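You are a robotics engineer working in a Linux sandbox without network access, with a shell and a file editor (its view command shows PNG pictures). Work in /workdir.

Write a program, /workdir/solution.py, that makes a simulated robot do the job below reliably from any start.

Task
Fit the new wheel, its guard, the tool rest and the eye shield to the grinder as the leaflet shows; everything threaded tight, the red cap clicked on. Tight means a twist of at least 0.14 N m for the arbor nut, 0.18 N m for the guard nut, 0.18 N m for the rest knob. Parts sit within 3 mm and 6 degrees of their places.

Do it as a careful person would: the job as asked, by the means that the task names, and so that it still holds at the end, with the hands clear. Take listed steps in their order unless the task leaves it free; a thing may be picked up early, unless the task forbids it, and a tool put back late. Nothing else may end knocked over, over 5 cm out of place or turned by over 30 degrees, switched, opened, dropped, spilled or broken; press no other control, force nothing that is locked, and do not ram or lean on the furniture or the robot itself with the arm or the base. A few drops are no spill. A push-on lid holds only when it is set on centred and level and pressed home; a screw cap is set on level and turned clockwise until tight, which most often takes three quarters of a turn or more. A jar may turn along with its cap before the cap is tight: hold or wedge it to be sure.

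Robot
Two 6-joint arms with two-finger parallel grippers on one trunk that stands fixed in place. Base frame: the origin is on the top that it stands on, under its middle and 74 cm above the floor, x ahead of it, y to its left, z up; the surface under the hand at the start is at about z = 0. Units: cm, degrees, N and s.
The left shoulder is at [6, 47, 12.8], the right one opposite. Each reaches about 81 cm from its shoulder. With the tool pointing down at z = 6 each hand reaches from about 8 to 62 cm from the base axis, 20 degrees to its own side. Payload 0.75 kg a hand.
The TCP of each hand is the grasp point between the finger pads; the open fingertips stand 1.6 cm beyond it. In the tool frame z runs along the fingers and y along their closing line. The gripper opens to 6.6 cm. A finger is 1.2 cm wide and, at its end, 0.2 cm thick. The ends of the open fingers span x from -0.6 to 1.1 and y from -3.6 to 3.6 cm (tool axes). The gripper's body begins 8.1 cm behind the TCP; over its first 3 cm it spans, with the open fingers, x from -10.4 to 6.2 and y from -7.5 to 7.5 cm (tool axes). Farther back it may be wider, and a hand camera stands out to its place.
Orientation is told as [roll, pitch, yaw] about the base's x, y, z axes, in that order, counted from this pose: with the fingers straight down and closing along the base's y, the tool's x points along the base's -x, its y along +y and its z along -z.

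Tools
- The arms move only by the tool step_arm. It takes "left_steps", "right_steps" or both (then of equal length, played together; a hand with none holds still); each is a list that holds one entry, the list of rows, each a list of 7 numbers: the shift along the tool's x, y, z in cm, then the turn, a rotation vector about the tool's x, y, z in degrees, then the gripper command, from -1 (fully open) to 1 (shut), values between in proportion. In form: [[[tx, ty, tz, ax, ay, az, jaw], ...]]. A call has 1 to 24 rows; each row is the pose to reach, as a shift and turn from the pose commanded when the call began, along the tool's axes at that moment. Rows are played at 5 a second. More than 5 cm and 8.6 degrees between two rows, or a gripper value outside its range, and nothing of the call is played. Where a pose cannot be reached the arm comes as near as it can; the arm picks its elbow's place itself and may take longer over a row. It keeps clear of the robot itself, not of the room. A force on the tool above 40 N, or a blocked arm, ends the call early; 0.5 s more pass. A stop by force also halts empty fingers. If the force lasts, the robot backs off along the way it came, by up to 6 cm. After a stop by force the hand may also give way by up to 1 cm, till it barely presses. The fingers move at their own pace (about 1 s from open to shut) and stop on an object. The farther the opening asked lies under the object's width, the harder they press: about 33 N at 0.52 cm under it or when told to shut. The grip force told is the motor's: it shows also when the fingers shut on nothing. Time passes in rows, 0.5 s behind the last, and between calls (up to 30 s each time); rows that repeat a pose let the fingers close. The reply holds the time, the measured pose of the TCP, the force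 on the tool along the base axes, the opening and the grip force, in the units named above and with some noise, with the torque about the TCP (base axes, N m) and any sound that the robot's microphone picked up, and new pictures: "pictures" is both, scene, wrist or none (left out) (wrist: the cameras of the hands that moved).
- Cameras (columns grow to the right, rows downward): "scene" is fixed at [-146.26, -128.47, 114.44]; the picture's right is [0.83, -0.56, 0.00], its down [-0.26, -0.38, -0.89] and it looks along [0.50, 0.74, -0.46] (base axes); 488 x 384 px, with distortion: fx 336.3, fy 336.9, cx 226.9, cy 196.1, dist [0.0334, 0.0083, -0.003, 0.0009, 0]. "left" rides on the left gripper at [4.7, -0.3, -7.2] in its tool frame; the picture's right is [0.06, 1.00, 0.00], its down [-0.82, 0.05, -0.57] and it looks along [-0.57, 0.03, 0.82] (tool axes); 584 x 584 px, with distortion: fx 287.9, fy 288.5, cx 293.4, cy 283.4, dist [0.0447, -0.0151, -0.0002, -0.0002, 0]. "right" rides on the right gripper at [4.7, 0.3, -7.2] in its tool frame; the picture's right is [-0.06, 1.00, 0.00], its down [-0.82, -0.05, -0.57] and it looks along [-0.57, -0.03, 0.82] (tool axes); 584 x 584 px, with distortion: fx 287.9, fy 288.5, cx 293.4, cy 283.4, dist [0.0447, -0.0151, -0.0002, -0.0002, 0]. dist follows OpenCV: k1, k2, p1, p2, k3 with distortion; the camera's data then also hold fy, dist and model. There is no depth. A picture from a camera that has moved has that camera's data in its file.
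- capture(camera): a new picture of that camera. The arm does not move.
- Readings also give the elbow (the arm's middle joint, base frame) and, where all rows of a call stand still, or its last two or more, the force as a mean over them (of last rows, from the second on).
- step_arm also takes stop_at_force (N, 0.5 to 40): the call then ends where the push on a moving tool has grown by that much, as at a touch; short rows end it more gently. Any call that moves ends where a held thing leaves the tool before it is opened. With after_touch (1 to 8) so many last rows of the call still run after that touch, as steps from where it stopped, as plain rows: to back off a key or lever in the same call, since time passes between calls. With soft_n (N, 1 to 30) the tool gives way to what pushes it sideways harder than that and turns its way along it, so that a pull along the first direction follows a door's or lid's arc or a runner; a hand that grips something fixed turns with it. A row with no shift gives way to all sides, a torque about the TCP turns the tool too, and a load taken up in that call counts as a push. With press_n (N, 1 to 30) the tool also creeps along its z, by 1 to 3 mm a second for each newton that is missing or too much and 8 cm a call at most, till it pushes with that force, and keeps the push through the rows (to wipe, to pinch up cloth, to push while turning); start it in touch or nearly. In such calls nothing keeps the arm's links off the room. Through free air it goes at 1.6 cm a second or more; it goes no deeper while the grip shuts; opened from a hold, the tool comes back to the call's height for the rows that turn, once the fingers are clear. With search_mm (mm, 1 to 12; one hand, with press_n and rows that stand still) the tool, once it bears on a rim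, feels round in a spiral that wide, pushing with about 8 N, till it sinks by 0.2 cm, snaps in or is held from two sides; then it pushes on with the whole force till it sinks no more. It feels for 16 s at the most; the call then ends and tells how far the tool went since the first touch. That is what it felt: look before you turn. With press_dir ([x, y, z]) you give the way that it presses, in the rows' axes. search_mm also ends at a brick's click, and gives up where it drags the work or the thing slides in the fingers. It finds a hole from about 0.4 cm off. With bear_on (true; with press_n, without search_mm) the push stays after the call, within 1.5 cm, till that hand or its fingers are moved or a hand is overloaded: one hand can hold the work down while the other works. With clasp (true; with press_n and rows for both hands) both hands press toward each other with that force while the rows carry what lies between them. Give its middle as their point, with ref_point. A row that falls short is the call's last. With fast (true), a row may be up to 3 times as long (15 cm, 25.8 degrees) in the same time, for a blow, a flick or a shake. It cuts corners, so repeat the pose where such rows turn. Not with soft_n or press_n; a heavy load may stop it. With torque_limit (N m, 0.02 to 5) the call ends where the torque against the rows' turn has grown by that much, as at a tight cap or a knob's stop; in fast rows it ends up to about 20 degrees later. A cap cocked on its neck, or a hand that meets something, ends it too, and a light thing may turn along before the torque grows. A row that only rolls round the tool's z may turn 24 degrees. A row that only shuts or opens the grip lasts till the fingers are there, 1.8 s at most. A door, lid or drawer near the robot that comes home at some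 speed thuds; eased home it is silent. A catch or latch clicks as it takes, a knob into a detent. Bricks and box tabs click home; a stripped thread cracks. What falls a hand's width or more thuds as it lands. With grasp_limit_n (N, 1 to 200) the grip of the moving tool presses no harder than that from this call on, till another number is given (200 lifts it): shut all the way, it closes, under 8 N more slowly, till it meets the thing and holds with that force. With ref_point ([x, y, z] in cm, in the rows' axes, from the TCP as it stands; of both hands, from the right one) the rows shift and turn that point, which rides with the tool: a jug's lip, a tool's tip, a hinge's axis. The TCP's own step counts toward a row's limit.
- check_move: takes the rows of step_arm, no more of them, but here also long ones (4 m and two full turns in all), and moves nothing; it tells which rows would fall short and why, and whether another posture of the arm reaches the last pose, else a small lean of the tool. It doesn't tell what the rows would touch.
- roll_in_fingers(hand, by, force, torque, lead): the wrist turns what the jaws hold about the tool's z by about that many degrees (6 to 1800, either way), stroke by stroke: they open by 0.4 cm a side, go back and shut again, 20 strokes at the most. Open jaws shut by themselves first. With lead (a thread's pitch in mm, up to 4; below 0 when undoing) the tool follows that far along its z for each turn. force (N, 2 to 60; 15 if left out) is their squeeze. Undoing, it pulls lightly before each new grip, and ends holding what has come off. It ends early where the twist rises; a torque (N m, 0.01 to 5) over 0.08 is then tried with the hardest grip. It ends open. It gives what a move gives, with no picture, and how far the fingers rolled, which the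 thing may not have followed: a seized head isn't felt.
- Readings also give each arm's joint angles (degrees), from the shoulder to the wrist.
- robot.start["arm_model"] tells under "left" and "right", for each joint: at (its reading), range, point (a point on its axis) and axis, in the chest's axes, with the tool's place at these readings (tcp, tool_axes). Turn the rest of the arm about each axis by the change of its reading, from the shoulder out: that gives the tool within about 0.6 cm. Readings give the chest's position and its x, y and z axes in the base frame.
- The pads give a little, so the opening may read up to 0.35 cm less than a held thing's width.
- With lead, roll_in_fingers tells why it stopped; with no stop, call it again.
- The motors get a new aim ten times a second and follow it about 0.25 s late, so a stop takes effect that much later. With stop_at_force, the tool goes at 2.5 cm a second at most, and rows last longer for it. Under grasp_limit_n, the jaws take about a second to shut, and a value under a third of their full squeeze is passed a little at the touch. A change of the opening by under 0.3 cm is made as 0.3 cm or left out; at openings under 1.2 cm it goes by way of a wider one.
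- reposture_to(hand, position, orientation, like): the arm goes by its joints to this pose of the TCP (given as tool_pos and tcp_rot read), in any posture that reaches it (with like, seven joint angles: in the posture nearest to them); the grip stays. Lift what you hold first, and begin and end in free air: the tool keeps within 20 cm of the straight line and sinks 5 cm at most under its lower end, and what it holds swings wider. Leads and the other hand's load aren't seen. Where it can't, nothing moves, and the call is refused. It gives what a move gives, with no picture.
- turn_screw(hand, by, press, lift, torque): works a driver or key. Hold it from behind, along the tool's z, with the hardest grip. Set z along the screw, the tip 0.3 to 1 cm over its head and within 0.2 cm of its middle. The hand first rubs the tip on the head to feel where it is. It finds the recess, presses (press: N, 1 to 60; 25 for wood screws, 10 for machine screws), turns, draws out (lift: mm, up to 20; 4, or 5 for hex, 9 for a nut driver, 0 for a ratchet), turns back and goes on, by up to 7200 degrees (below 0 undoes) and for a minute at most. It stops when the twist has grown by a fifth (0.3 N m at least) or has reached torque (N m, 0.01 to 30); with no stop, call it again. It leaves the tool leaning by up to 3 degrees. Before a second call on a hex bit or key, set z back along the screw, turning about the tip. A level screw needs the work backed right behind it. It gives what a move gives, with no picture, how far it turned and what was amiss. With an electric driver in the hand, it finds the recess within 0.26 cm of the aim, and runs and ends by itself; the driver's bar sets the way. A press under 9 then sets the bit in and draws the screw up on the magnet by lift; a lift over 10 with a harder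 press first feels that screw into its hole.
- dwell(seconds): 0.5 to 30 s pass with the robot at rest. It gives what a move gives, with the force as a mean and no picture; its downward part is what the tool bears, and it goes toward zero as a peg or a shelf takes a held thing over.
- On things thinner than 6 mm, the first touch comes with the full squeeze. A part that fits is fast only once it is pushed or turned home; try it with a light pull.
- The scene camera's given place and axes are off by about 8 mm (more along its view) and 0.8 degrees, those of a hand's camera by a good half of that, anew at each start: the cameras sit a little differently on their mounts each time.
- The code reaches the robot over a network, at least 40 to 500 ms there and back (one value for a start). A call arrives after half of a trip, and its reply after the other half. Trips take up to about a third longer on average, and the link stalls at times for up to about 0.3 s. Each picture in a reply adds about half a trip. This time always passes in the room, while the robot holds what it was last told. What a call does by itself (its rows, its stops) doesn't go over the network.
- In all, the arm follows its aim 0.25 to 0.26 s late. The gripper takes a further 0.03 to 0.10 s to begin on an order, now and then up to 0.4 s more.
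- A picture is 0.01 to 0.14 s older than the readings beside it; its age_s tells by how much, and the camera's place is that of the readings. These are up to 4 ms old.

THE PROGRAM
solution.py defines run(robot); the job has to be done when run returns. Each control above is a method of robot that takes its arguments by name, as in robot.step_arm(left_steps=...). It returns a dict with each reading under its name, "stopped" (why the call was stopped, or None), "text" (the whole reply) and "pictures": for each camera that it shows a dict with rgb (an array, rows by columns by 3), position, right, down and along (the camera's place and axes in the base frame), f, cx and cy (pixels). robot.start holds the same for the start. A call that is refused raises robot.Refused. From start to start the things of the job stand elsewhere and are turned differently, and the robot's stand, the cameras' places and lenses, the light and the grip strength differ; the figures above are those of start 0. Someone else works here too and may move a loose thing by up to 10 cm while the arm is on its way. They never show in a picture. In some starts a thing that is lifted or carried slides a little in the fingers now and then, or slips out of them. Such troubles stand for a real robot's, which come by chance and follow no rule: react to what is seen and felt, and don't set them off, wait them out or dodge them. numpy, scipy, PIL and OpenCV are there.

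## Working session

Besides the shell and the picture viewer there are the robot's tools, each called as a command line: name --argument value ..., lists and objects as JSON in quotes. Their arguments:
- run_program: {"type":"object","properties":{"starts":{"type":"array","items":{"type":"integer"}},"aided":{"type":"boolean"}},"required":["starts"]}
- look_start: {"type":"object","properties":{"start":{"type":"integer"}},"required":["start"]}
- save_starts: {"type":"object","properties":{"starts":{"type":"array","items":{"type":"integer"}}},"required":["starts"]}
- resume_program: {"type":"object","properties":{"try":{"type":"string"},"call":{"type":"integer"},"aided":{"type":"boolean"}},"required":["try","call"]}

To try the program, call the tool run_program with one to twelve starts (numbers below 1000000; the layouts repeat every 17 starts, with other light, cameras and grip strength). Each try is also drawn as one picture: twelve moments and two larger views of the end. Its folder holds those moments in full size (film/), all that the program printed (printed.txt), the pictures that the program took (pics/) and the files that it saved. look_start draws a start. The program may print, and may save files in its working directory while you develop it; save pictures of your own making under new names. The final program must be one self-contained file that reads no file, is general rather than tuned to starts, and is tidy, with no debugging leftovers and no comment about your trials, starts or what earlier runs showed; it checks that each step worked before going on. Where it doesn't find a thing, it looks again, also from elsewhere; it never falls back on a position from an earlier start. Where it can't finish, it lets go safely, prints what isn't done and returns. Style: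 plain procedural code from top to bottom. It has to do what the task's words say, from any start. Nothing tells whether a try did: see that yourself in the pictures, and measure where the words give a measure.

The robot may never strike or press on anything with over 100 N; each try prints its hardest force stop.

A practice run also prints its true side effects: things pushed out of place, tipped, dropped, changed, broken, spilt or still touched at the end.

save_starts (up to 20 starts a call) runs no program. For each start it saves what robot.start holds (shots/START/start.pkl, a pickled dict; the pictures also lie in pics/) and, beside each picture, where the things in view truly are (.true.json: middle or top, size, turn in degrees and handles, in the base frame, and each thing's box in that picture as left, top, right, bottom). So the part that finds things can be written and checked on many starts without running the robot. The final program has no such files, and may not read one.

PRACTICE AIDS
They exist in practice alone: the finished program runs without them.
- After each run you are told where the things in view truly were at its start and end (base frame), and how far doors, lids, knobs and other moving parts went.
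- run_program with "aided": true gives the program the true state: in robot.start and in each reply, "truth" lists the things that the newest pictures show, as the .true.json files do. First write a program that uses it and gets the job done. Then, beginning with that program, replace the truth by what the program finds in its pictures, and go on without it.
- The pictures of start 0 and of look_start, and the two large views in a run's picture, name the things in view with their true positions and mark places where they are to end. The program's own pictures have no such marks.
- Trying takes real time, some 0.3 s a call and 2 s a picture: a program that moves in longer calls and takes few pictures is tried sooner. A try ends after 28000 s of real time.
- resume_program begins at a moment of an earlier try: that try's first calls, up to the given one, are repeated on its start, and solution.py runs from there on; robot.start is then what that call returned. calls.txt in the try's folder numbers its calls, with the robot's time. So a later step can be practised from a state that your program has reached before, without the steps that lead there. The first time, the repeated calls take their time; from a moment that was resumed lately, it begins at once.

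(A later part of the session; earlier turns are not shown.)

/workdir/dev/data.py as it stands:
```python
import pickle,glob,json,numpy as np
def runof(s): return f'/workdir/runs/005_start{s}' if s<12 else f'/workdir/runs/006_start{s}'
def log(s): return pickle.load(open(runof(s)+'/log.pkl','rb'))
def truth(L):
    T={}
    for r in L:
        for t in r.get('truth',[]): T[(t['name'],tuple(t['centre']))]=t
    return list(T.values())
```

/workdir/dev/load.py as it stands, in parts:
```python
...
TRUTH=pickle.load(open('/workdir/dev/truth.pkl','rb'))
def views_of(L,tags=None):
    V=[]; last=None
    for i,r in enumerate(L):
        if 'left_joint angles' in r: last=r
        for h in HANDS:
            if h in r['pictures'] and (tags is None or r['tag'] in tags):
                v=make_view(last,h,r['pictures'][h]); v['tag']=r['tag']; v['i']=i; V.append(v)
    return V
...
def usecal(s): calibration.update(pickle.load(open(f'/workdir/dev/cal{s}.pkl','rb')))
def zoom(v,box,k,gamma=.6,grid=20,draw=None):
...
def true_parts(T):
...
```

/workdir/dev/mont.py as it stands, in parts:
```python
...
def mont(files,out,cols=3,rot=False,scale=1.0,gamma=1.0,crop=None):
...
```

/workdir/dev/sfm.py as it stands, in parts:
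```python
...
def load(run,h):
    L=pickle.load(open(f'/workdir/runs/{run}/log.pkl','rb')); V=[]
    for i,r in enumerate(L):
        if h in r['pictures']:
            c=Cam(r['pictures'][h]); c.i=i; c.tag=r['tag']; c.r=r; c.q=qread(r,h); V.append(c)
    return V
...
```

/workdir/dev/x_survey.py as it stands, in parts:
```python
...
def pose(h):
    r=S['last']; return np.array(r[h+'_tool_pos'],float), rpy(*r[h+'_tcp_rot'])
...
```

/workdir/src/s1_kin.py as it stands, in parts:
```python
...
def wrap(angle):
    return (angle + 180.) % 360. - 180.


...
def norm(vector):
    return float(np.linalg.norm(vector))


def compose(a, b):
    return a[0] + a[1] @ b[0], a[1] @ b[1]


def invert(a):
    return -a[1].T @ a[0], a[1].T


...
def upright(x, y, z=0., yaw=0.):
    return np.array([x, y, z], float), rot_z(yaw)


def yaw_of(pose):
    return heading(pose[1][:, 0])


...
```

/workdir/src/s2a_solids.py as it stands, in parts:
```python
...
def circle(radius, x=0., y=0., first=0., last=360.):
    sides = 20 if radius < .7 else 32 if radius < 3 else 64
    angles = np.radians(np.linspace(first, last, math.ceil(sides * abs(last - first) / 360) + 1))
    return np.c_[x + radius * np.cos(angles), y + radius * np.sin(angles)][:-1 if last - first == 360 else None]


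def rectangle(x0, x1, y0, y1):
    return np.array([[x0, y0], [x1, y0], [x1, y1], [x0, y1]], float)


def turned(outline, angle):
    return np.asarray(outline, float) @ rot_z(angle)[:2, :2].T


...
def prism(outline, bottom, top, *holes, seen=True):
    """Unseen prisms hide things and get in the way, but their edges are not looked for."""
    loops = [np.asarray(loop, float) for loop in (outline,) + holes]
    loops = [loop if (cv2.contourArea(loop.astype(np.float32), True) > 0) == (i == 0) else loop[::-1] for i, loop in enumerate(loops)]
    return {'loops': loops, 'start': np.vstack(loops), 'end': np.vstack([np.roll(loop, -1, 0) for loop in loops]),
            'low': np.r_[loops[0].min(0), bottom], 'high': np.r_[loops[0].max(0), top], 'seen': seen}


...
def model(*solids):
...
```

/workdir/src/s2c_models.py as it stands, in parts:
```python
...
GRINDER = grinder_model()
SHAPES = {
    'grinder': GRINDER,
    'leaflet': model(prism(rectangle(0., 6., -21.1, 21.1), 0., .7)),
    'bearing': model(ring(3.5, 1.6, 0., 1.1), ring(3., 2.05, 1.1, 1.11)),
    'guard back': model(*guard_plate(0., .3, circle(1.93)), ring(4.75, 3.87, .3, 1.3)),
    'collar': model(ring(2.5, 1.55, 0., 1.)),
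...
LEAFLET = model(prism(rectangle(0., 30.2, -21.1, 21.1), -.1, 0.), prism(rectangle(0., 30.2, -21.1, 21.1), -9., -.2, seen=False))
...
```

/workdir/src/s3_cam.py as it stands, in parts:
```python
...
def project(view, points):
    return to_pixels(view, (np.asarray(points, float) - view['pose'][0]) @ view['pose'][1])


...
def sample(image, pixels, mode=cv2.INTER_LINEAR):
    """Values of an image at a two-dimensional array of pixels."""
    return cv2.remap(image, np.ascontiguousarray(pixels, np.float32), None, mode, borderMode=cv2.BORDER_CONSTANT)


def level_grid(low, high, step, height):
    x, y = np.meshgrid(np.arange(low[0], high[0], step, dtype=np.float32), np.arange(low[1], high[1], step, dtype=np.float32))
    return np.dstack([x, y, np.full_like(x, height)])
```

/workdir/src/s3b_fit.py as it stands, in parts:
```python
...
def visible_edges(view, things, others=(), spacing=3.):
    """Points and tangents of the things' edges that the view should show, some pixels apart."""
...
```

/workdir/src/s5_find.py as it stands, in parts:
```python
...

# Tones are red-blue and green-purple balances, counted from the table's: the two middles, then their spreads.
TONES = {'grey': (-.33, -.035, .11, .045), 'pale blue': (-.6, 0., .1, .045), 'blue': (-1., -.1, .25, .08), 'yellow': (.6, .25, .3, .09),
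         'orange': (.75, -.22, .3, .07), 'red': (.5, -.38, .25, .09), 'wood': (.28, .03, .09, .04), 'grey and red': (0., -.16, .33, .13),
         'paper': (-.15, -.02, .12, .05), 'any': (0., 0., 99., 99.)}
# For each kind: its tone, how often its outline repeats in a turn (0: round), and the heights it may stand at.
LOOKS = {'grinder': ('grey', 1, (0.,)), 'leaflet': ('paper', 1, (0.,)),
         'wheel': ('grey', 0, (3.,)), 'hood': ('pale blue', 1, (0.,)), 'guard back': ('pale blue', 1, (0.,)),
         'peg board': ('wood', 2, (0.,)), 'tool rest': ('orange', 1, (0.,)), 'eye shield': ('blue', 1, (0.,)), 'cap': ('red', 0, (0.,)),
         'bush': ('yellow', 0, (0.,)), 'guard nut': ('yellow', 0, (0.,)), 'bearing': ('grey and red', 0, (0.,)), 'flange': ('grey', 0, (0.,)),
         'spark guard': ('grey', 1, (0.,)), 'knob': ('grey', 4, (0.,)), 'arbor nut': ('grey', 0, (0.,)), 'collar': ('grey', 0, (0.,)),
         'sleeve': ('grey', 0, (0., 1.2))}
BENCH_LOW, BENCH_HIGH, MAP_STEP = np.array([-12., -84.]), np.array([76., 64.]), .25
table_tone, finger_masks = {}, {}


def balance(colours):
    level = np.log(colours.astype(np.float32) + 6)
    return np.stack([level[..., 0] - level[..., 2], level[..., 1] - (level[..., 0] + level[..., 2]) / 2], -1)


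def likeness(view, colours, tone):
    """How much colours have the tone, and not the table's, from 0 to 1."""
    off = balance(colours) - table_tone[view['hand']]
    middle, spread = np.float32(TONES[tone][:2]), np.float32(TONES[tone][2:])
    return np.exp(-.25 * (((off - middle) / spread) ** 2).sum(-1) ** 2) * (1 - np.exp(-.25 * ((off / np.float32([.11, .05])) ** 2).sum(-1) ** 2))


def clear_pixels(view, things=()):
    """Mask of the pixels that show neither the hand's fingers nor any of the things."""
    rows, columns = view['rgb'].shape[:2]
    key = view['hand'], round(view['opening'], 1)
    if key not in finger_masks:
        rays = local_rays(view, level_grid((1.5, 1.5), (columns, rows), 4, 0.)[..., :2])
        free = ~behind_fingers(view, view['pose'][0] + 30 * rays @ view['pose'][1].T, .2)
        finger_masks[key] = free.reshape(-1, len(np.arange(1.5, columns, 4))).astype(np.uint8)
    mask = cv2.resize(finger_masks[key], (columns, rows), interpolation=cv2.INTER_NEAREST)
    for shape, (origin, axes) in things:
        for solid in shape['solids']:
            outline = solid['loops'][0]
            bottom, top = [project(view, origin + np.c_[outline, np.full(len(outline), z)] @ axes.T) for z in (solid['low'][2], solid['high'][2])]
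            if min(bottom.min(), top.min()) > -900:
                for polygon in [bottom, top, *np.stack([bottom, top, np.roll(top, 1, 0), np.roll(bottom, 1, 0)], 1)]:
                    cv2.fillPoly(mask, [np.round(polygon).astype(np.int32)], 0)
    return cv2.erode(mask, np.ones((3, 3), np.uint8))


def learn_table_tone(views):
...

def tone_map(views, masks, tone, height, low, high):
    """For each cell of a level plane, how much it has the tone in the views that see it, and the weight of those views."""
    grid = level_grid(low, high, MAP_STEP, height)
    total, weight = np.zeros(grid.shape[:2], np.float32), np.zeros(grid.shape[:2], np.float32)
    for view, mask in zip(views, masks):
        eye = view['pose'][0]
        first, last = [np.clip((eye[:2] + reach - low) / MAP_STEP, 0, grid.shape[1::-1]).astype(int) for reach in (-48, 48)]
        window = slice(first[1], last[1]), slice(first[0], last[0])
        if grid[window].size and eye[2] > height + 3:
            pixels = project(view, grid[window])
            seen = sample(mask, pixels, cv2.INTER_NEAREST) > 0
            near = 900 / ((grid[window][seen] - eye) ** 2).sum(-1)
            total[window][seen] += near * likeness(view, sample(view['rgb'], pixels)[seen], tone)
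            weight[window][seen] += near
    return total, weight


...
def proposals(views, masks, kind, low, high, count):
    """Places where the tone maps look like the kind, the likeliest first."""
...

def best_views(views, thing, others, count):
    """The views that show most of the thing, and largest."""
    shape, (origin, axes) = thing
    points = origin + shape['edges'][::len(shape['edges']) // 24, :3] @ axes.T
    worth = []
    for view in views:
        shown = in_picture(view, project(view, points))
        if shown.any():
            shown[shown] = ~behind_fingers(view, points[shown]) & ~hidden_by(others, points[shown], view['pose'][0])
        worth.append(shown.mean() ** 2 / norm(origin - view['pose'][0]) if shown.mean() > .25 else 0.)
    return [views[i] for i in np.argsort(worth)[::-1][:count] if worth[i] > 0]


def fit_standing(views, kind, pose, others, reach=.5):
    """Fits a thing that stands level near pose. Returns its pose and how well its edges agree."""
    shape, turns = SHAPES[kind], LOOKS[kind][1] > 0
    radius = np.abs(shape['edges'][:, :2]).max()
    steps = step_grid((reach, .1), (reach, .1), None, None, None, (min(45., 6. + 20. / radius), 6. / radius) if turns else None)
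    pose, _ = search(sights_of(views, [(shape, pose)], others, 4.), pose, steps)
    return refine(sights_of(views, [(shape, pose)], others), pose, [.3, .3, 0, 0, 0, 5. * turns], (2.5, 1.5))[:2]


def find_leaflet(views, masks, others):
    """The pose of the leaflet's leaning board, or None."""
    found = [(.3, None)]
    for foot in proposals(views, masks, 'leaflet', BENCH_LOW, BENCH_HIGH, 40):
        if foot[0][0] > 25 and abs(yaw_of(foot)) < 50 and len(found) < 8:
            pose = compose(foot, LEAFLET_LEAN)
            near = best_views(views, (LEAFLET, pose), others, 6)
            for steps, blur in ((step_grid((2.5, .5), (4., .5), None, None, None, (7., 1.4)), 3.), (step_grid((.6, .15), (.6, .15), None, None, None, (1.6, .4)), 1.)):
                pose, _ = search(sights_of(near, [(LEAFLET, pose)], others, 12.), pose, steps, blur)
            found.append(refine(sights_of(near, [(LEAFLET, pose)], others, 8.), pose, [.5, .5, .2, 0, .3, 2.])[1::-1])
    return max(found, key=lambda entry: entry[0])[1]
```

```bash
cd /workdir && cat >> src/s5_find.py <<'E'


def tone_share(views, kind, pose, others):
    """How much of what lies just within the thing's outline has its tone."""
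    shape, shares = SHAPES[kind], []
    for view in views:
        points, _ = visible_edges(view, [(shape, pose)], others, 5.)
        if len(points) > 3:
            middle = pose[0] + pose[1] @ np.r_[0., 0., (shape['low'][2] + shape['high'][2]) / 2]
            inward = middle - points
            pixels = project(view, points + inward * np.minimum(.25 / np.linalg.norm(inward, axis=1), .5)[:, None])
            shares.append(likeness(view, sample(view['rgb'], pixels[None])[0], LOOKS[kind][0]))
    return float(np.concatenate(shares).mean()) if shares else 0.
E
cat > /tmp/t3.py <<'E'
exec(open('/workdir/dev/load.py').read())
GP=pickle.load(open('/workdir/dev/gp.pkl','rb')); LP=pickle.load(open('/workdir/dev/lp.pkl','rb'))
CNT={'flange':2,'sleeve':3,'guard nut':3}
R={}
for s in map(int,sys.argv[2:]):
    usecal(s); finger_masks.clear(); V=views_of(loadlog(s),['survey']); t=time.time(); learn_table_tone(V); O=[(GRINDER,GP[s]),(LEAFLET,LP[s])]; M=[clear_pixels(v,O) for v in V]
    out=[]
    for kind in list(LOOKS)[2:]:
        n=CNT.get(kind,1); C=[]
        for i,p in enumerate(proposals(V,M,kind,BENCH_LOW,BENCH_HIGH,n+(9 if LOOKS[kind][0]=='grey' else 5))):
            B=best_views(V,(SHAPES[kind],p),O,4)
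            if B: q,a=fit_standing(B,kind,p,O); C.append((kind,q,a,tone_share(B,kind,q,O),len(B),i))
        out+=C
        if kind in('wheel','hood','guard back'):
            b=max(C,key=lambda c:c[2]); O.append((SHAPES[kind],b[1])); M=[clear_pixels(v,O) for v in V]
    R[s]=out; print(s,time.time()-t,flush=True)
pickle.dump(R,open(sys.argv[1],'wb'))
E
python /tmp/t3.py /tmp/a.pkl 0 1 2 3 4 5 6 7 8 & python /tmp/t3.py /tmp/b.pkl 9 10 11 12 13 14 15 16; wait
cat > /tmp/t4.py <<'E'
exec(open('/workdir/dev/load.py').read())
R={**pickle.load(open('/tmp/a.pkl','rb')),**pickle.load(open('/tmp/b.pkl','rb'))}
ST={}
for s,C in R.items():
    P=[p for p in true_parts(TRUTH[s]) if p[0]!='block']; pairs=[]; miss=[]; used=set()
    for n,p in P:
        rep=LOOKS[n][1]
        c=[(i,c) for i,c in enumerate(C) if c[0]==n and norm(c[1][0]-p[0])<1.3 and (not rep or abs(wrap((yaw_of(c[1])-yaw_of(p))*rep))<12*rep)]
        if c: 
            used|={i for i,_ in c}; i,c=max(c,key=lambda c:c[1][2]); pairs.append((n,p[0][:2],c[1][0][:2])); ST.setdefault(n,[[],[]])[0].append((c[2],c[3],c[4],c[5]))
        else: miss.append((n,p[0].round().tolist()))
    for i,c in enumerate(C):
        if i not in used: ST.setdefault(c[0],[[],[]])[1].append((round(c[2],2),round(c[3],2),c[4],s,min(P,key=lambda p:norm(p[1][0]-c[1][0]))[0] if min(norm(p[1][0]-c[1][0]) for p in P)<3 else c[1][0].round().tolist()))
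    A=np.array([p[1] for p in pairs]); B=np.array([p[2] for p in pairs]); a,b=A-A.mean(0),B-B.mean(0); th=math.atan2((a[:,0]*b[:,1]-a[:,1]*b[:,0]).sum(),(a*b).sum()); e=np.linalg.norm(turned(a,math.degrees(th))-b,axis=1)
    print(s,'shift',B.mean(0)-A.mean(0),round(math.degrees(th),2),'res med %.2f max %.2f %s'%(np.median(e),e.max(),pairs[e.argmax()][0]),'miss',miss)
for n,(g,b) in ST.items():
    g=np.array(g); print(n,'agree',np.percentile(g[:,0],[0,10,50]),'tone',np.percentile(g[:,1],[0,10,50]),'rank',g[:,3].max(),'\n   false',sorted(b,key=lambda x:-x[0]*min(x[1]*2,1))[:4])
E
python /tmp/t4.py
```

```text
0 18.624905586242676
9 18.982019424438477
1 16.381349325180054
10 16.198622703552246
2 17.608651161193848
11 18.122966289520264
3 17.7583487033844
12 23.594810962677002
4 22.726113080978394
13 21.35252332687378
5 17.628172397613525
14 17.51349687576294
6 17.72684097290039
15 19.371042251586914
7 30.48097848892212
16 30.28908348083496
8 29.36219811439514
0 shift [-0.73  0.11] -0.12 res med 0.09 max 0.20 bearing miss [('collar', [41.0, 32.0, 0.0]), ('sleeve', [14.0, -16.0, 0.0]), ('sleeve', [41.0, -35.0, 0.0]), ('sleeve', [20.0, -25.0, 0.0]), ('eye shield', [24.0, 46.0, 0.0])]
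1 shift [-0.08 -0.09] -0.39 res med 0.06 max 0.31 sleeve miss [('sleeve', [44.0, -71.0, 0.0]), ('collar', [38.0, -7.0, 0.0])]
2 shift [-0.44  0.06] 0.03 res med 0.09 max 0.32 sleeve miss [('bearing', [22.0, 38.0, 0.0]), ('sleeve', [30.0, -27.0, 0.0]), ('sleeve', [14.0, -26.0, 0.0]), ('eye shield', [54.0, 29.0, 0.0]), ('collar', [9.0, -7.0, 0.0])]
3 shift [-0.35  0.07] -0.04 res med 0.05 max 0.09 wheel miss [('sleeve', [39.0, -46.0, 1.0]), ('eye shield', [18.0, 34.0, 0.0]), ('collar', [25.0, -8.0, 0.0])]
4 shift [0.12 0.09] 0.28 res med 0.09 max 0.56 sleeve miss [('collar', [27.0, -19.0, 0.0]), ('sleeve', [40.0, -50.0, 0.0]), ('eye shield', [7.0, 24.0, 0.0])]
5 shift [0.2  0.25] 0.3 res med 0.10 max 0.39 sleeve miss [('collar', [47.0, 12.0, 0.0]), ('sleeve', [24.0, -24.0, 0.0])]
6 shift [ 0.15 -0.14] -0.09 res med 0.07 max 0.33 sleeve miss [('collar', [20.0, -1.0, 0.0]), ('eye shield', [1.0, 22.0, 0.0]), ('sleeve', [16.0, -39.0, 0.0])]
7 shift [-0.51  0.41] 0.8 res med 0.18 max 0.37 spark guard miss [('collar', [24.0, 27.0, 0.0]), ('bush', [51.0, 2.0, 0.0]), ('sleeve', [23.0, -3.0, 0.0]), ('sleeve', [25.0, -46.0, 0.0])]
8 shift [ 0.45 -0.26] -0.77 res med 0.09 max 0.47 sleeve miss [('collar', [11.0, 30.0, 0.0])]
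9 shift [-0.86 -0.14] -0.38 res med 0.05 max 0.08 cap miss [('collar', [23.0, 8.0, 0.0]), ('sleeve', [23.0, 2.0, 0.0]), ('sleeve', [31.0, -21.0, 0.0]), ('sleeve', [20.0, -44.0, 0.0]), ('eye shield', [23.0, 36.0, 0.0])]
10 shift [-0.2 -0.1] -0.63 res med 0.06 max 0.11 arbor nut miss [('collar', [25.0, 32.0, 0.0]), ('sleeve', [47.0, -34.0, 0.0]), ('sleeve', [40.0, -37.0, 1.0]), ('sleeve', [49.0, -3.0, 0.0])]
11 shift [0.34 0.01] 0.28 res med 0.12 max 0.25 bush miss [('sleeve', [33.0, -56.0, 0.0]), ('sleeve', [41.0, -50.0, 0.0]), ('collar', [24.0, 13.0, 0.0])]
12 shift [-0.87  0.01] -0.12 res med 0.08 max 0.12 cap miss [('collar', [19.0, 35.0, 0.0]), ('sleeve', [41.0, -39.0, 0.0]), ('sleeve', [43.0, -30.0, 0.0]), ('eye shield', [25.0, 20.0, 0.0]), ('sleeve', [11.0, -22.0, 0.0])]
13 shift [-0.33 -0.18] -0.42 res med 0.09 max 0.55 sleeve miss [('collar', [26.0, -6.0, 0.0]), ('sleeve', [23.0, -43.0, 0.0]), ('sleeve', [42.0, -33.0, 0.0])]
14 shift [-0.18  0.1 ] 0.46 res med 0.09 max 0.56 sleeve miss [('eye shield', [24.0, 32.0, 0.0]), ('collar', [14.0, -2.0, 0.0])]
15 shift [0.29 0.11] 0.03 res med 0.07 max 0.39 sleeve miss [('collar', [22.0, -14.0, 0.0]), ('sleeve', [37.0, -49.0, 0.0])]
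16 shift [-0.17  0.08] 0.1 res med 0.06 max 0.16 knob miss [('collar', [28.0, -11.0, 0.0]), ('sleeve', [48.0, -9.0, 0.0]), ('sleeve', [36.0, -47.0, 0.0]), ('eye shield', [22.0, 34.0, 0.0])]
guard back agree [0.68 0.7  0.72] tone [0.6  0.63 0.66] rank 0.0 
   false [(0.5, 0.54, 4, 10, 'guard back'), (0.5, 0.52, 4, 13, 'guard back'), (0.49, 0.52, 4, 1, 'guard back'), (0.48, 0.55, 4, 2, 'guard back')]
flange agree [0.6  0.65 0.7 ] tone [0.63 0.68 0.74] rank 1.0 
   false [(0.35, 0.86, 3, 9, [9.0, 39.0, 0.0]), (0.35, 0.86, 3, 14, [9.0, -39.0, 0.0]), (0.34, 0.8, 3, 11, [10.0, -39.0, -0.0]), (0.33, 0.91, 3, 0, [9.0, 39.0, 0.0])]
bush agree [0.54 0.6  0.64] tone [0.18 0.31 0.53] rank 3.0 
   false [(0.62, 0.81, 4, 6, 'guard nut'), (0.59, 0.76, 4, 13, 'guard nut'), (0.58, 0.58, 4, 9, 'guard nut'), (0.56, 0.85, 3, 1, 'guard nut')]
wheel agree [0.65 0.66 0.7 ] tone [0.58 0.59 0.65] rank 0.0 
   false [(0.4, 0.64, 1, 0, [4.0, 49.0, 3.0]), (0.36, 0.59, 2, 9, [3.0, -48.0, 3.0]), (0.36, 0.54, 4, 10, [59.0, -11.0, 3.0]), (0.36, 0.56, 4, 11, [54.0, -20.0, 3.0])]
hood agree [0.57 0.64 0.71] tone [0.71 0.74 0.79] rank 0.0 
   false [(0.51, 0.67, 4, 8, 'hood'), (0.48, 0.64, 4, 8, 'hood'), (0.48, 0.63, 4, 8, 'hood'), (0.44, 0.61, 4, 8, 'hood')]
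tool rest agree [0.67 0.67 0.76] tone [0.43 0.5  0.61] rank 5.0 
   false [(0.47, 0.54, 4, 3, 'tool rest'), (0.46, 0.54, 4, 3, 'tool rest'), (0.44, 0.54, 4, 0, 'tool rest'), (0.43, 0.52, 4, 0, 'tool rest')]
spark guard agree [0.62 0.64 0.68] tone [0.61 0.66 0.75] rank 4.0 
   false [(0.38, 0.59, 4, 1, 'spark guard'), (0.37, 0.58, 4, 11, 'spark guard'), (0.33, 0.56, 4, 5, 'spark guard'), (0.33, 0.63, 4, 6, 'spark guard')]
arbor nut agree [0.7  0.71 0.75] tone [0.31 0.51 0.57] rank 3.0 
   false [(0.44, 0.67, 4, 7, 'flange'), (0.42, 0.64, 4, 7, 'spark guard'), (0.42, 0.78, 3, 8, 'spark guard'), (0.38, 0.53, 4, 6, 'knob')]
guard nut agree [0.64 0.67 0.75] tone [0.36 0.45 0.68] rank 3.0 
   false [(0.47, 0.6, 4, 1, 'bush'), (0.47, 0.46, 4, 3, 'bush'), (0.47, 0.45, 4, 12, 'bush'), (0.48, 0.43, 4, 14, 'bush')]
peg board agree [0.69 0.7  0.74] tone [0.64 0.72 0.78] rank 1.0 
   false [(0.63, 0.57, 4, 7, [32.0, -34.0, -0.0]), (0.62, 0.57, 4, 7, [32.0, -34.0, -0.0]), (0.33, 0.61, 4, 7, [32.0, -34.0, 0.0]), (0.43, 0.38, 1, 16, [67.0, -52.0, 0.0])]
cap agree [0.62 0.64 0.69] tone [0.44 0.49 0.6 ] rank 0.0 
   false [(0.73, 0.64, 4, 13, [15.0, 19.0, -0.0]), (0.48, 0.45, 4, 2, 'bearing'), (0.47, 0.43, 4, 13, 'bearing'), (0.48, 0.3, 3, 12, 'bearing')]
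knob agree [0.57 0.59 0.65] tone [0.26 0.36 0.46] rank 0.0 
   false [(0.44, 0.65, 4, 7, 'flange'), (0.43, 0.63, 4, 5, [50.0, -11.0, 0.0]), (0.42, 0.63, 2, 8, 'spark guard'), (0.42, 0.79, 4, 13, 'arbor nut')]
bearing agree [0.69 0.71 0.79] tone [0.51 0.52 0.58] rank 5.0 
   false [(0.47, 0.4, 4, 0, 'arbor nut'), (0.43, 0.35, 4, 2, 'arbor nut'), (0.41, 0.33, 4, 9, 'arbor nut'), (0.37, 0.33, 4, 5, 'arbor nut')]
eye shield agree [0.64 0.65 0.74] tone [0.28 0.29 0.35] rank 5.0 
   false [(0.56, 0.47, 4, 3, 'eye shield'), (0.57, 0.46, 4, 3, 'eye shield'), (0.57, 0.42, 2, 6, 'eye shield'), (0.52, 0.46, 4, 15, 'eye shield')]Traceback (most recent call last):
  File "/tmp/t4.py", line 17, in <module>
    g=np.array(g); print(n,'agree',np.percentile(g[:,0],[0,10,50]),'tone',np.percentile(g[:,1],[0,10,50]),'rank',g[:,3].max(),'\n   false',sorted(b,key=lambda x:-x[0]*min(x[1]*2,1))[:4])
                                                 ~^^^^^
IndexError: too many indices for array: array is 1-dimensional, but 2 were indexed
```

```bash
cd /workdir && cat >> dev/load.py <<'E'
import os
ALIGN=pickle.load(open('/workdir/dev/align.pkl','rb')) if os.path.exists('/workdir/dev/align.pkl') else {}
GP=pickle.load(open('/workdir/dev/gp.pkl','rb')); LP=pickle.load(open('/workdir/dev/lp.pkl','rb'))
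def aligned(s): return [(n,compose(ALIGN[s],p)) for n,p in true_parts(TRUTH[s])]
E
python - <<'E'
exec(open('/workdir/dev/load.py').read())
R={**pickle.load(open('/tmp/a.pkl','rb')),**pickle.load(open('/tmp/b.pkl','rb'))}
for s,C in R.items():
    P=[p for p in true_parts(TRUTH[s]) if p[0] not in('block','sleeve','collar','eye shield')]; pairs=[]
    for n,p in P:
        c=[c for c in C if c[0]==n and norm(c[1][0]-p[0])<1.5]
        if c: pairs.append((p[0][:2],max(c,key=lambda c:c[2])[1][0][:2]))
    A,B=np.array(pairs).transpose(1,0,2); a,b=A-A.mean(0),B-B.mean(0); th=math.degrees(math.atan2((a[:,0]*b[:,1]-a[:,1]*b[:,0]).sum(),(a*b).sum()))
    ALIGN[s]=upright(*(B.mean(0)-turned(A.mean(0),th)),0,th); g=compose(invert(ALIGN[s]),GP[s]); print(s,g[0][:2],round(yaw_of(g),2),end='; ')
pickle.dump(ALIGN,open('/workdir/dev/align.pkl','wb'))
print([t for t in TRUTH[0] if t['name'] in('shaft collar','wheel bush','post cap','arbor nut')])
ims=[]
for s in (0,2,9):
    usecal(s); V=views_of(loadlog(s),['survey'])
    for kind in ('collar','sleeve','bush','arbor nut'):
        p=[p for n,p in aligned(s) if n==kind][0]
        for v in best_views(V,(SHAPES[kind],p),[(GRINDER,GP[s])],2):
            c=project(v,p[0]+[0,0,SHAPES[kind]['high'][2]/2]); ims.append(zoom(v,(c[0]-24,c[1]-24,c[0]+24,c[1]+24),3.5,gamma=.8,grid=0))
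mont(ims,'/tmp/m.png',8,True)
E
```

```text
0 [40.29 -1.96] 0.24; 1 [ 40.27 -21.98] 0.11; 2 [35.24  3.08] -0.06; 3 [40.32 -2.  ] 0.22; 4 [40.25 -1.97] 0.11; 5 [35.28  3.08] 0.06; 6 [35.3   3.03] 0.46; 7 [35.29  2.96] 0.02; 8 [40.24 -1.92] 0.36; 9 [35.36  3.07] 0.14; 10 [40.3   3.05] 0.33; 11 [35.17 -7.02] 0.33; 12 [35.31  3.09] 0.11; 13 [35.32  3.04] 0.05; 14 [35.35 -7.02] 0.14; 15 [40.3  -2.05] 0.09; 16 [40.26 -2.03] 0.42; [{'name': 'shaft collar', 'centre': [40.6, 32.4, 0.5], 'size': [2.5, 2.5, 1.0], 'yaw': -14.0, 'tilt': 0, 'foot_top_z': [0.0, 1.0]}, {'name': 'wheel bush', 'centre': [29.3, -15.0, 0.8], 'size': [2.5, 2.5, 1.6], 'yaw': 111.0, 'tilt': 0, 'foot_top_z': [0.0, 1.6]}, {'name': 'arbor nut', 'centre': [49.9, 1.3, 0.6], 'size': [3.0, 3.0, 1.2], 'yaw': -168.0, 'tilt': 0, 'foot_top_z': [0.0, 1.2]}, {'name': 'post cap', 'centre': [32.7, -19.6, 0.7], 'size': [1.7, 1.7, 1.4], 'yaw': -155.0, 'tilt': 0, 'foot_top_z': [0.0, 1.4]}]
```

View /tmp/m.png

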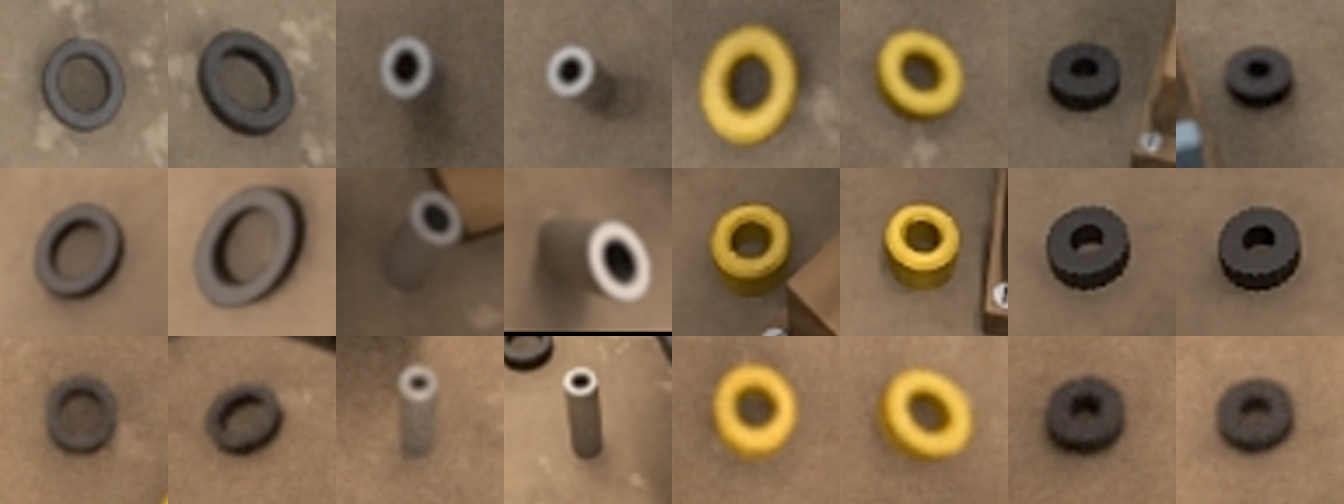

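```bash
cd /workdir && python - <<'E'
exec(open('/workdir/dev/load.py').read())
ims=[]
for s,z in ((0,0.),(5,2.)):
    usecal(s); finger_masks.clear(); V=views_of(loadlog(s),['survey'])
    g=level_grid((-20,-80),(40,80),.2,z); A=[]
    for v in V:
        px=project(v,g); m=sample(clear_pixels(v),px,cv2.INTER_NEAREST)>0; w=m*(1/((g-v['pose'][0])**2).sum(-1))**4; A.append((sample(v['rgb'],px)*w[...,None],w))
    im=(sum(a for a,w in A)/(sum(w for a,w in A)[...,None]+1e-30)); im=(255*(im/255)**.6).astype(np.uint8)[...,::-1].copy()
    for x in range(-20,40,5):
        for y in range(-80,80,5): cv2.circle(im,((x+20)*5,(y+80)*5),2 if x%10==0 and y%10==0 else 1,(0,255,0) if x and y else (0,0,255),-1)
    ims.append(cv2.resize(np.ascontiguousarray(im.transpose(1,0,2)[::-1,::-1]),None,fx=1.7,fy=1.7))
cv2.imwrite('/tmp/m.png',np.vstack(ims))
E
```

```text
(no output)
```

View /tmp/m.png

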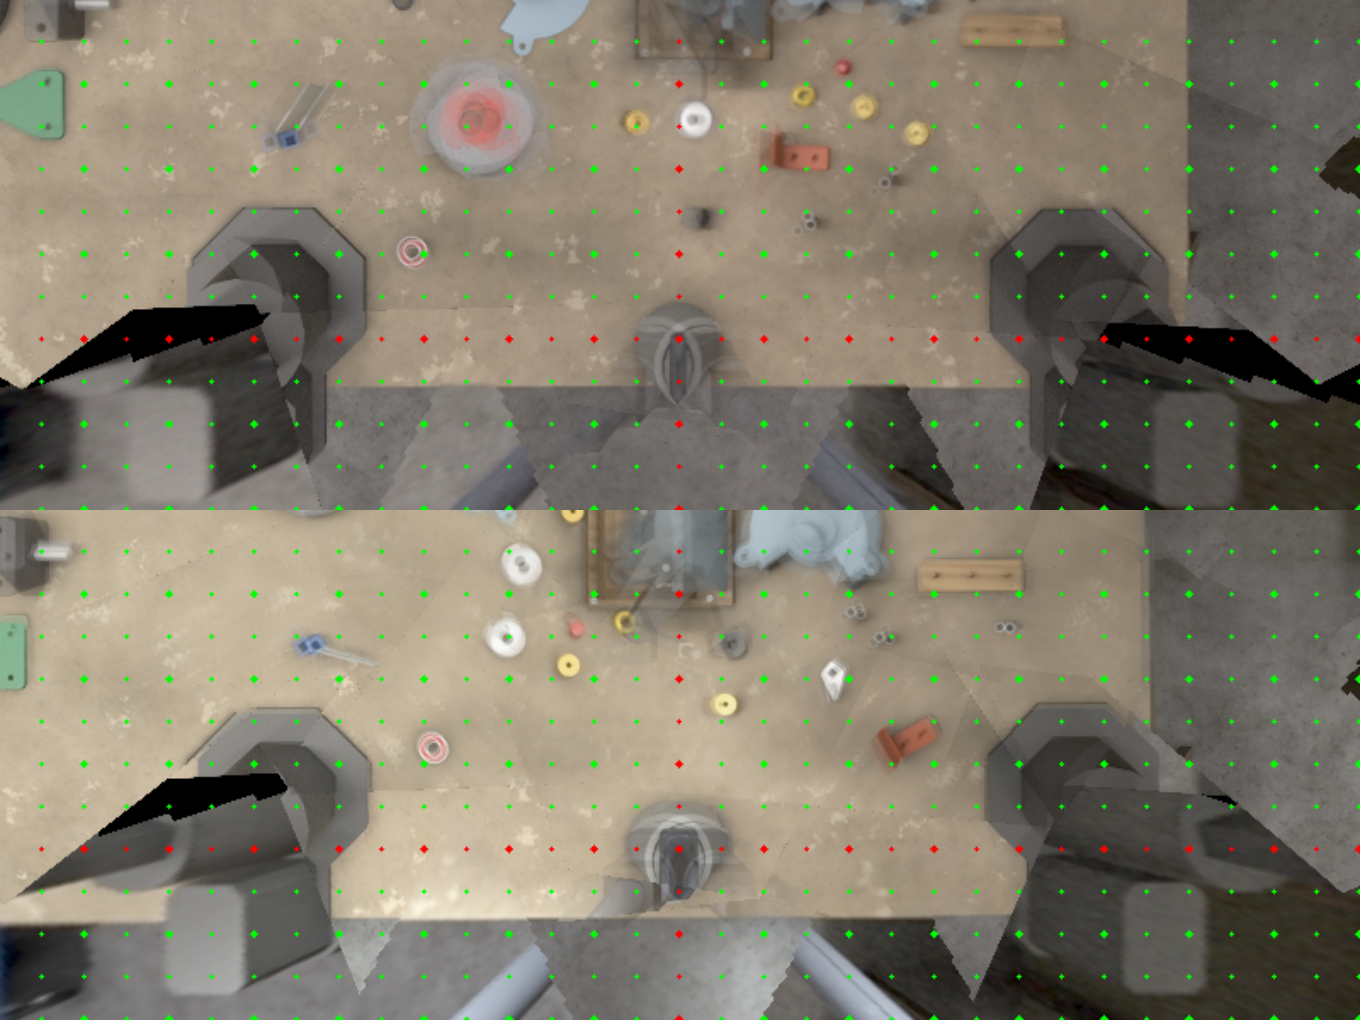

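```bash
cd /workdir && cat >> src/s2c_models.py <<'E'
ARM_FOOT = model(prism(turned(circle(11.4)[::8], 22.5), 0., 2.2, seen=False), prism(circle(7.), 2.2, 17., seen=False),
                 prism(rectangle(-19., 0., -6., 6.), 0., 8., seen=False))
ROBOT = [(model(prism(circle(5.2), 0., 60., seen=False)), upright(0., 0.)), (ARM_FOOT, upright(5.6, 47.)), (ARM_FOOT, upright(5.6, -47.))]
E
python - <<'E'
s=open('/workdir/src/s5_find.py').read()
a=s.index("# Tones are"); b=s.index("def balance")
s=s[:a]+'''# Tones are red-blue and green-purple balances, counted from the table's: the two middles, then their spreads.
TONES = {'grey': (-.3, -.035, .14, .05), 'pale blue': (-.6, 0., .1, .045), 'blue': (-1., -.1, .3, .09), 'yellow': (.65, .27, .35, .11),
         'orange': (.75, -.22, .3, .07), 'red': (.5, -.38, .25, .09), 'pink': (.15, -.22, .3, .1), 'wood': (.28, .03, .09, .04),
         'paper': (-.15, -.02, .12, .05)}
# For each kind: its tones, how often its outline repeats in a turn (0: round), and the height at which it shows best.
LOOKS = {'grinder': (('grey',), 1, 12.5), 'leaflet': (('paper',), 1, .5), 'wheel': (('grey', 'red'), 0, 1.5),
         'hood': (('pale blue',), 1, 4.7), 'guard back': (('pale blue',), 1, .25), 'peg board': (('wood',), 2, 1.),
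         'tool rest': (('orange',), 1, .5), 'eye shield': (('blue', 'grey'), 1, 4.7), 'cap': (('red',), 0, 1.),
         'bush': (('yellow',), 0, 1.4), 'guard nut': (('yellow',), 0, 1.4), 'bearing': (('grey', 'pink'), 0, 1.),
         'flange': (('grey',), 0, .7), 'spark guard': (('grey',), 1, .7), 'knob': (('grey',), 4, 2.2),
         'arbor nut': (('grey',), 0, 1.), 'collar': (('grey',), 0, .9), 'sleeve': (('grey',), 0, 4.45)}
BENCH_LOW, BENCH_HIGH, MAP_STEP = np.array([-6., -84.]), np.array([76., 62.]), .2
table_tone, finger_masks = {}, {}


'''+s[b:]
a=s.index("def likeness"); b=s.index("def clear_pixels")
s=s[:a]+'''def likeness(view, colours, tones):
    """How much colours have one of the tones, and not the table's, from 0 to 1."""
    off = balance(colours) - table_tone[view['hand']]
    apart = np.min([(((off - np.float32(TONES[tone][:2])) / np.float32(TONES[tone][2:])) ** 2).sum(-1) for tone in tones], 0)
    return np.exp(-.25 * apart ** 2) * (1 - np.exp(-.25 * ((off / np.float32([.1, .05])) ** 2).sum(-1) ** 2))


'''+s[b:]
a=s.index("def tone_map"); b=s.index("def best_views")
s=s[:a]+'''def tone_map(views, masks, tones, height, low, high):
    """For each cell of a level plane, how much it has the tones in the views that see it, and the weight of those views."""
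    grid = level_grid(low, high, MAP_STEP, height)
    total, weight = np.zeros(grid.shape[:2], np.float32), np.zeros(grid.shape[:2], np.float32)
    for view, mask in zip(views, masks):
        eye = view['pose'][0]
        first, last = [np.clip((eye[:2] + reach - low) / MAP_STEP, 0, grid.shape[1::-1]).astype(int) for reach in (-46, 46)]
        window = slice(first[1], last[1]), slice(first[0], last[0])
        if grid[window].size and eye[2] > height + 3:
            coarse = level_grid(*(low + MAP_STEP * (np.array([first, last + 3]) + 1.5)), 4 * MAP_STEP, height)
            pixels = cv2.resize(project(view, coarse).astype(np.float32), None, fx=4, fy=4)[:last[1] - first[1], :last[0] - first[0]]
            seen = sample(mask, pixels, cv2.INTER_NEAREST) > 0
            near = (900 / ((grid[window][seen] - np.float32(eye)) ** 2).sum(-1)) ** 1.5
            total[window][seen] += near * likeness(view, sample(view['rgb'], pixels)[seen], tones)
            weight[window][seen] += near
    return total, weight


def cross_section(shape, height, yaw, size):
    """What the shape fills at a height, and a band around it, as square stencils for the maps."""
    stencils = np.zeros((2, 8 * size + 4, 8 * size + 4), np.uint8)
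    for solid in shape['solids']:
        if solid['low'][2] <= height <= solid['high'][2]:
            loops = [np.round(turned(loop, yaw) / MAP_STEP * 4 + 4 * size + 1.5).astype(np.int32) for loop in solid['loops']]
            cv2.fillPoly(stencils[0], loops, 255)
            cv2.fillPoly(stencils[1], loops[:1], 255)
    inside, whole = [cv2.resize(stencil, (2 * size + 1, 2 * size + 1), interpolation=cv2.INTER_AREA).astype(np.float32) for stencil in stencils]
    around = cv2.dilate(whole, cv2.getStructuringElement(cv2.MORPH_ELLIPSE, (9, 9))) - whole
    return inside / inside.sum(), around / around.sum()


def proposals(views, masks, kind, stand, low, high, count):
    """Places where the tone map looks like the kind, standing at a height; the likeliest first."""
    shape, (tones, repeats, height) = SHAPES[kind], LOOKS[kind]
    size = math.ceil(np.linalg.norm(shape['edges'][:, :2], axis=1).max() / MAP_STEP) + 5
    total, weight = tone_map(views, masks, tones, stand + height, low, high)
    found, chosen = [], []
    for yaw in np.arange(0., 360. / repeats, 10.) if 0 < repeats < 3 else (0.,):
        within, without = [cv2.filter2D(total, -1, stencil, borderType=cv2.BORDER_CONSTANT)
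                           / (cv2.filter2D(weight, -1, stencil, borderType=cv2.BORDER_CONSTANT) + .1) for stencil in cross_section(shape, height, yaw, size)]
        score = within - .8 * without
        rows, columns = np.nonzero((score >= cv2.dilate(score, np.ones((7, 7), np.uint8))) & (score > .12))
        found += [(score[row, column], *(low + MAP_STEP * np.array([column, row])), yaw) for row, column in zip(rows, columns)]
    for _, x, y, yaw in sorted(found, reverse=True):
        if len(chosen) < count and all(math.hypot(x - other[0], y - other[1]) > 1. or abs(wrap(yaw - other[2])) > 15 for other in chosen):
            chosen.append((x, y, yaw))
    return [upright(x, y, stand, yaw) for x, y, yaw in chosen]


'''+s[b:]
s=s.replace("proposals(views, masks, 'leaflet', BENCH","proposals(views, masks, 'leaflet', 0., BENCH")
s=s.replace("(min(45., 6. + 20. / radius), 6. / radius) if turns","(45. if kind == 'knob' else 6. + 20. / radius, 6. / radius) if turns")
open('/workdir/src/s5_find.py','w').write(s)
s=open('/tmp/t3.py').read()
s=s.replace("O=[(GRINDER,GP[s]),(LEAFLET,LP[s])]","O=[(GRINDER,GP[s]),(LEAFLET,LP[s])]+ROBOT").replace("proposals(V,M,kind,BENCH_LOW,BENCH_HIGH,n+(9 if LOOKS[kind][0]=='grey' else 5))","proposals(V,M,kind,3.*(kind=='wheel'),BENCH_LOW,BENCH_HIGH,n+(9 if 'grey' in LOOKS[kind][0] else 5))+(proposals(V,M,kind,1.2,BENCH_LOW,BENCH_HIGH,4) if kind=='sleeve' else [])").replace("print(s,time.time()-t,flush=True)","print(s,round(time.time()-t),end=' ')")
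open('/tmp/t3.py','w').write(s)
s=open('/tmp/t4.py').read()
s=s.replace("true_parts(TRUTH[s])","aligned(s)").replace("<1.3 and","<.6 and").replace("'shift',B.mean(0)-A.mean(0),round(math.degrees(th),2),","")
open('/tmp/t4.py','w').write(s)
E
python /tmp/t3.py /tmp/a.pkl 0 1 2 3 4 5 6 7 8 & python /tmp/t3.py /tmp/b.pkl 9 10 11 12 13 14 15 16; wait; python /tmp/t4.py
```

```text
9 26 10 22 11 24 12 22 13 24 14 29 15 27 16 23 0 27 1 24 2 23 3 21 4 21 5 28 6 25 7 25 8 22 0 res med 0.09 max 0.19 bearing miss []
1 res med 0.07 max 0.14 wheel miss [('knob', [21.0, -39.0, 0.0])]
2 res med 0.08 max 0.14 bush miss [('eye shield', [53.0, 29.0, 0.0])]
3 res med 0.05 max 0.13 eye shield miss []
4 res med 0.05 max 0.11 eye shield miss []
5 res med 0.09 max 0.14 eye shield miss []
6 res med 0.05 max 0.12 tool rest miss [('eye shield', [1.0, 22.0, 0.0]), ('knob', [45.0, -32.0, 0.0])]
7 res med 0.19 max 0.50 sleeve miss [('knob', [9.0, -27.0, 0.0])]
8 res med 0.09 max 0.20 collar miss [('knob', [49.0, -40.0, 0.0])]
9 res med 0.05 max 0.08 cap miss []
10 res med 0.06 max 0.12 guard nut miss []
11 res med 0.10 max 0.23 flange miss [('eye shield', [3.0, 13.0, 0.0])]
12 res med 0.06 max 0.18 sleeve miss [('knob', [24.0, 8.0, 0.0])]
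13 res med 0.04 max 0.08 spark guard miss []
14 res med 0.06 max 0.16 tool rest miss [('knob', [38.0, -39.0, 0.0])]
15 res med 0.05 max 0.14 tool rest miss []
16 res med 0.07 max 0.17 sleeve miss []
guard back agree [0.68 0.7  0.73] tone [0.6  0.63 0.66] rank 0.0 
   false [(0.5, 0.54, 4, 10, 'guard back'), (0.5, 0.51, 4, 13, 'guard back'), (0.49, 0.52, 4, 1, 'guard back'), (0.49, 0.5, 4, 11, 'guard back')]
collar agree [0.72 0.73 0.8 ] tone [0.49 0.5  0.54] rank 2.0 
   false [(0.52, 0.73, 4, 2, 'arbor nut'), (0.51, 0.71, 4, 9, 'arbor nut'), (0.5, 0.74, 4, 0, 'arbor nut'), (0.48, 0.78, 4, 11, 'arbor nut')]
flange agree [0.6  0.65 0.7 ] tone [0.7  0.73 0.79] rank 1.0 
   false [(0.55, 0.56, 2, 8, [57.0, -17.0, 0.0]), (0.55, 0.68, 4, 11, [52.0, -16.0, 0.0]), (0.5, 0.55, 2, 15, [57.0, -18.0, -0.0]), (0.5, 0.49, 3, 0, [56.0, -11.0, -0.0])]
bush agree [0.54 0.6  0.64] tone [0.29 0.44 0.64] rank 3.0 
   false [(0.62, 0.81, 4, 6, 'guard nut'), (0.58, 0.76, 4, 13, 'guard nut'), (0.57, 0.59, 4, 9, 'guard nut'), (0.56, 0.87, 3, 1, 'guard nut')]
wheel agree [0.65 0.66 0.7 ] tone [0.69 0.7  0.75] rank 0.0 
   false [(0.39, 0.7, 4, 7, [54.0, -17.0, 3.0]), (0.37, 0.61, 4, 16, [58.0, -26.0, 3.0]), (0.36, 0.71, 4, 7, [53.0, -22.0, 3.0]), (0.36, 0.67, 4, 11, [54.0, -20.0, 3.0])]
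sleeve agree [0.63 0.67 0.73] tone [0.37 0.53 0.67] rank 12.0 
   false [(0.59, 0.64, 2, 6, 'sleeve'), (0.58, 0.57, 4, 10, 'peg board'), (0.41, 0.58, 4, 14, 'sleeve'), (0.39, 0.7, 4, 4, [55.0, -14.0, 0.0])]
hood agree [0.57 0.64 0.71] tone [0.71 0.74 0.79] rank 0.0 
   false [(0.51, 0.65, 4, 8, 'hood'), (0.48, 0.62, 4, 8, 'hood'), (0.47, 0.64, 4, 8, 'hood'), (0.47, 0.64, 4, 8, 'hood')]
tool rest agree [0.66 0.67 0.75] tone [0.43 0.5  0.61] rank 5.0 
   false [(0.47, 0.55, 4, 3, 'tool rest'), (0.45, 0.53, 4, 0, 'tool rest'), (0.44, 0.53, 4, 0, 'tool rest'), (0.43, 0.52, 4, 0, 'tool rest')]
spark guard agree [0.63 0.64 0.68] tone [0.69 0.76 0.84] rank 3.0 
   false [(0.44, 0.54, 4, 5, [51.0, -19.0, -0.0]), (0.41, 0.68, 4, 7, 'flange'), (0.4, 0.7, 4, 7, 'flange'), (0.38, 0.62, 4, 1, 'spark guard')]
eye shield agree [0.65 0.7  0.75] tone [0.67 0.69 0.76] rank 7.0 
   false [(0.57, 0.56, 4, 3, 'eye shield'), (0.53, 0.56, 4, 15, 'eye shield'), (0.49, 0.48, 4, 4, 'eye shield'), (0.45, 0.46, 4, 3, 'eye shield')]
arbor nut agree [0.7  0.71 0.75] tone [0.45 0.61 0.63] rank 0.0 
   false [(0.63, 0.73, 1, 13, [51.0, -8.0, -0.0]), (0.58, 0.94, 1, 5, [51.0, -6.0, 0.0]), (0.56, 0.74, 1, 7, [51.0, -6.0, 0.0]), (0.53, 0.84, 4, 12, [50.0, -23.0, 0.0])]
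guard nut agree [0.64 0.68 0.74] tone [0.37 0.49 0.69] rank 3.0 
   false [(0.48, 0.55, 4, 14, 'bush'), (0.47, 0.62, 4, 1, 'bush'), (0.47, 0.51, 4, 3, 'bush'), (0.47, 0.54, 4, 12, 'bush')]
peg board agree [0.69 0.7  0.74] tone [0.66 0.71 0.79] rank 1.0 
   false [(0.63, 0.57, 4, 7, [32.0, -34.0, -0.0]), (0.62, 0.58, 4, 7, [32.0, -34.0, -0.0]), (0.51, 0.58, 4, 11, [37.0, -41.0, -0.0]), (0.47, 0.68, 4, 2, 'peg board')]
cap agree [0.62 0.64 0.69] tone [0.43 0.49 0.6 ] rank 0.0 
   false [(0.74, 0.66, 4, 13, [15.0, 19.0, -0.0]), (0.53, 0.4, 4, 16, 'bearing'), (0.53, 0.39, 4, 7, 'bearing'), (0.49, 0.4, 4, 1, 'bearing')]
knob agree [0.56 0.57 0.63] tone [0.41 0.42 0.54] rank 0.0 
   false [(0.55, 0.69, 1, 2, [50.0, -5.0, -0.0]), (0.52, 0.57, 4, 12, 'knob'), (0.52, 0.62, 4, 14, 'knob'), (0.54, 0.48, 4, 7, 'knob')]
bearing agree [0.69 0.71 0.79] tone [0.44 0.5  0.55] rank 6.0 
   false [(0.56, 0.84, 4, 0, [56.0, -16.0, 0.0]), (0.55, 0.96, 4, 7, [51.0, -15.0, -0.0]), (0.54, 0.73, 4, 7, [51.0, -10.0, 0.0]), (0.54, 0.9, 4, 13, [51.0, -13.0, 0.0])]
```

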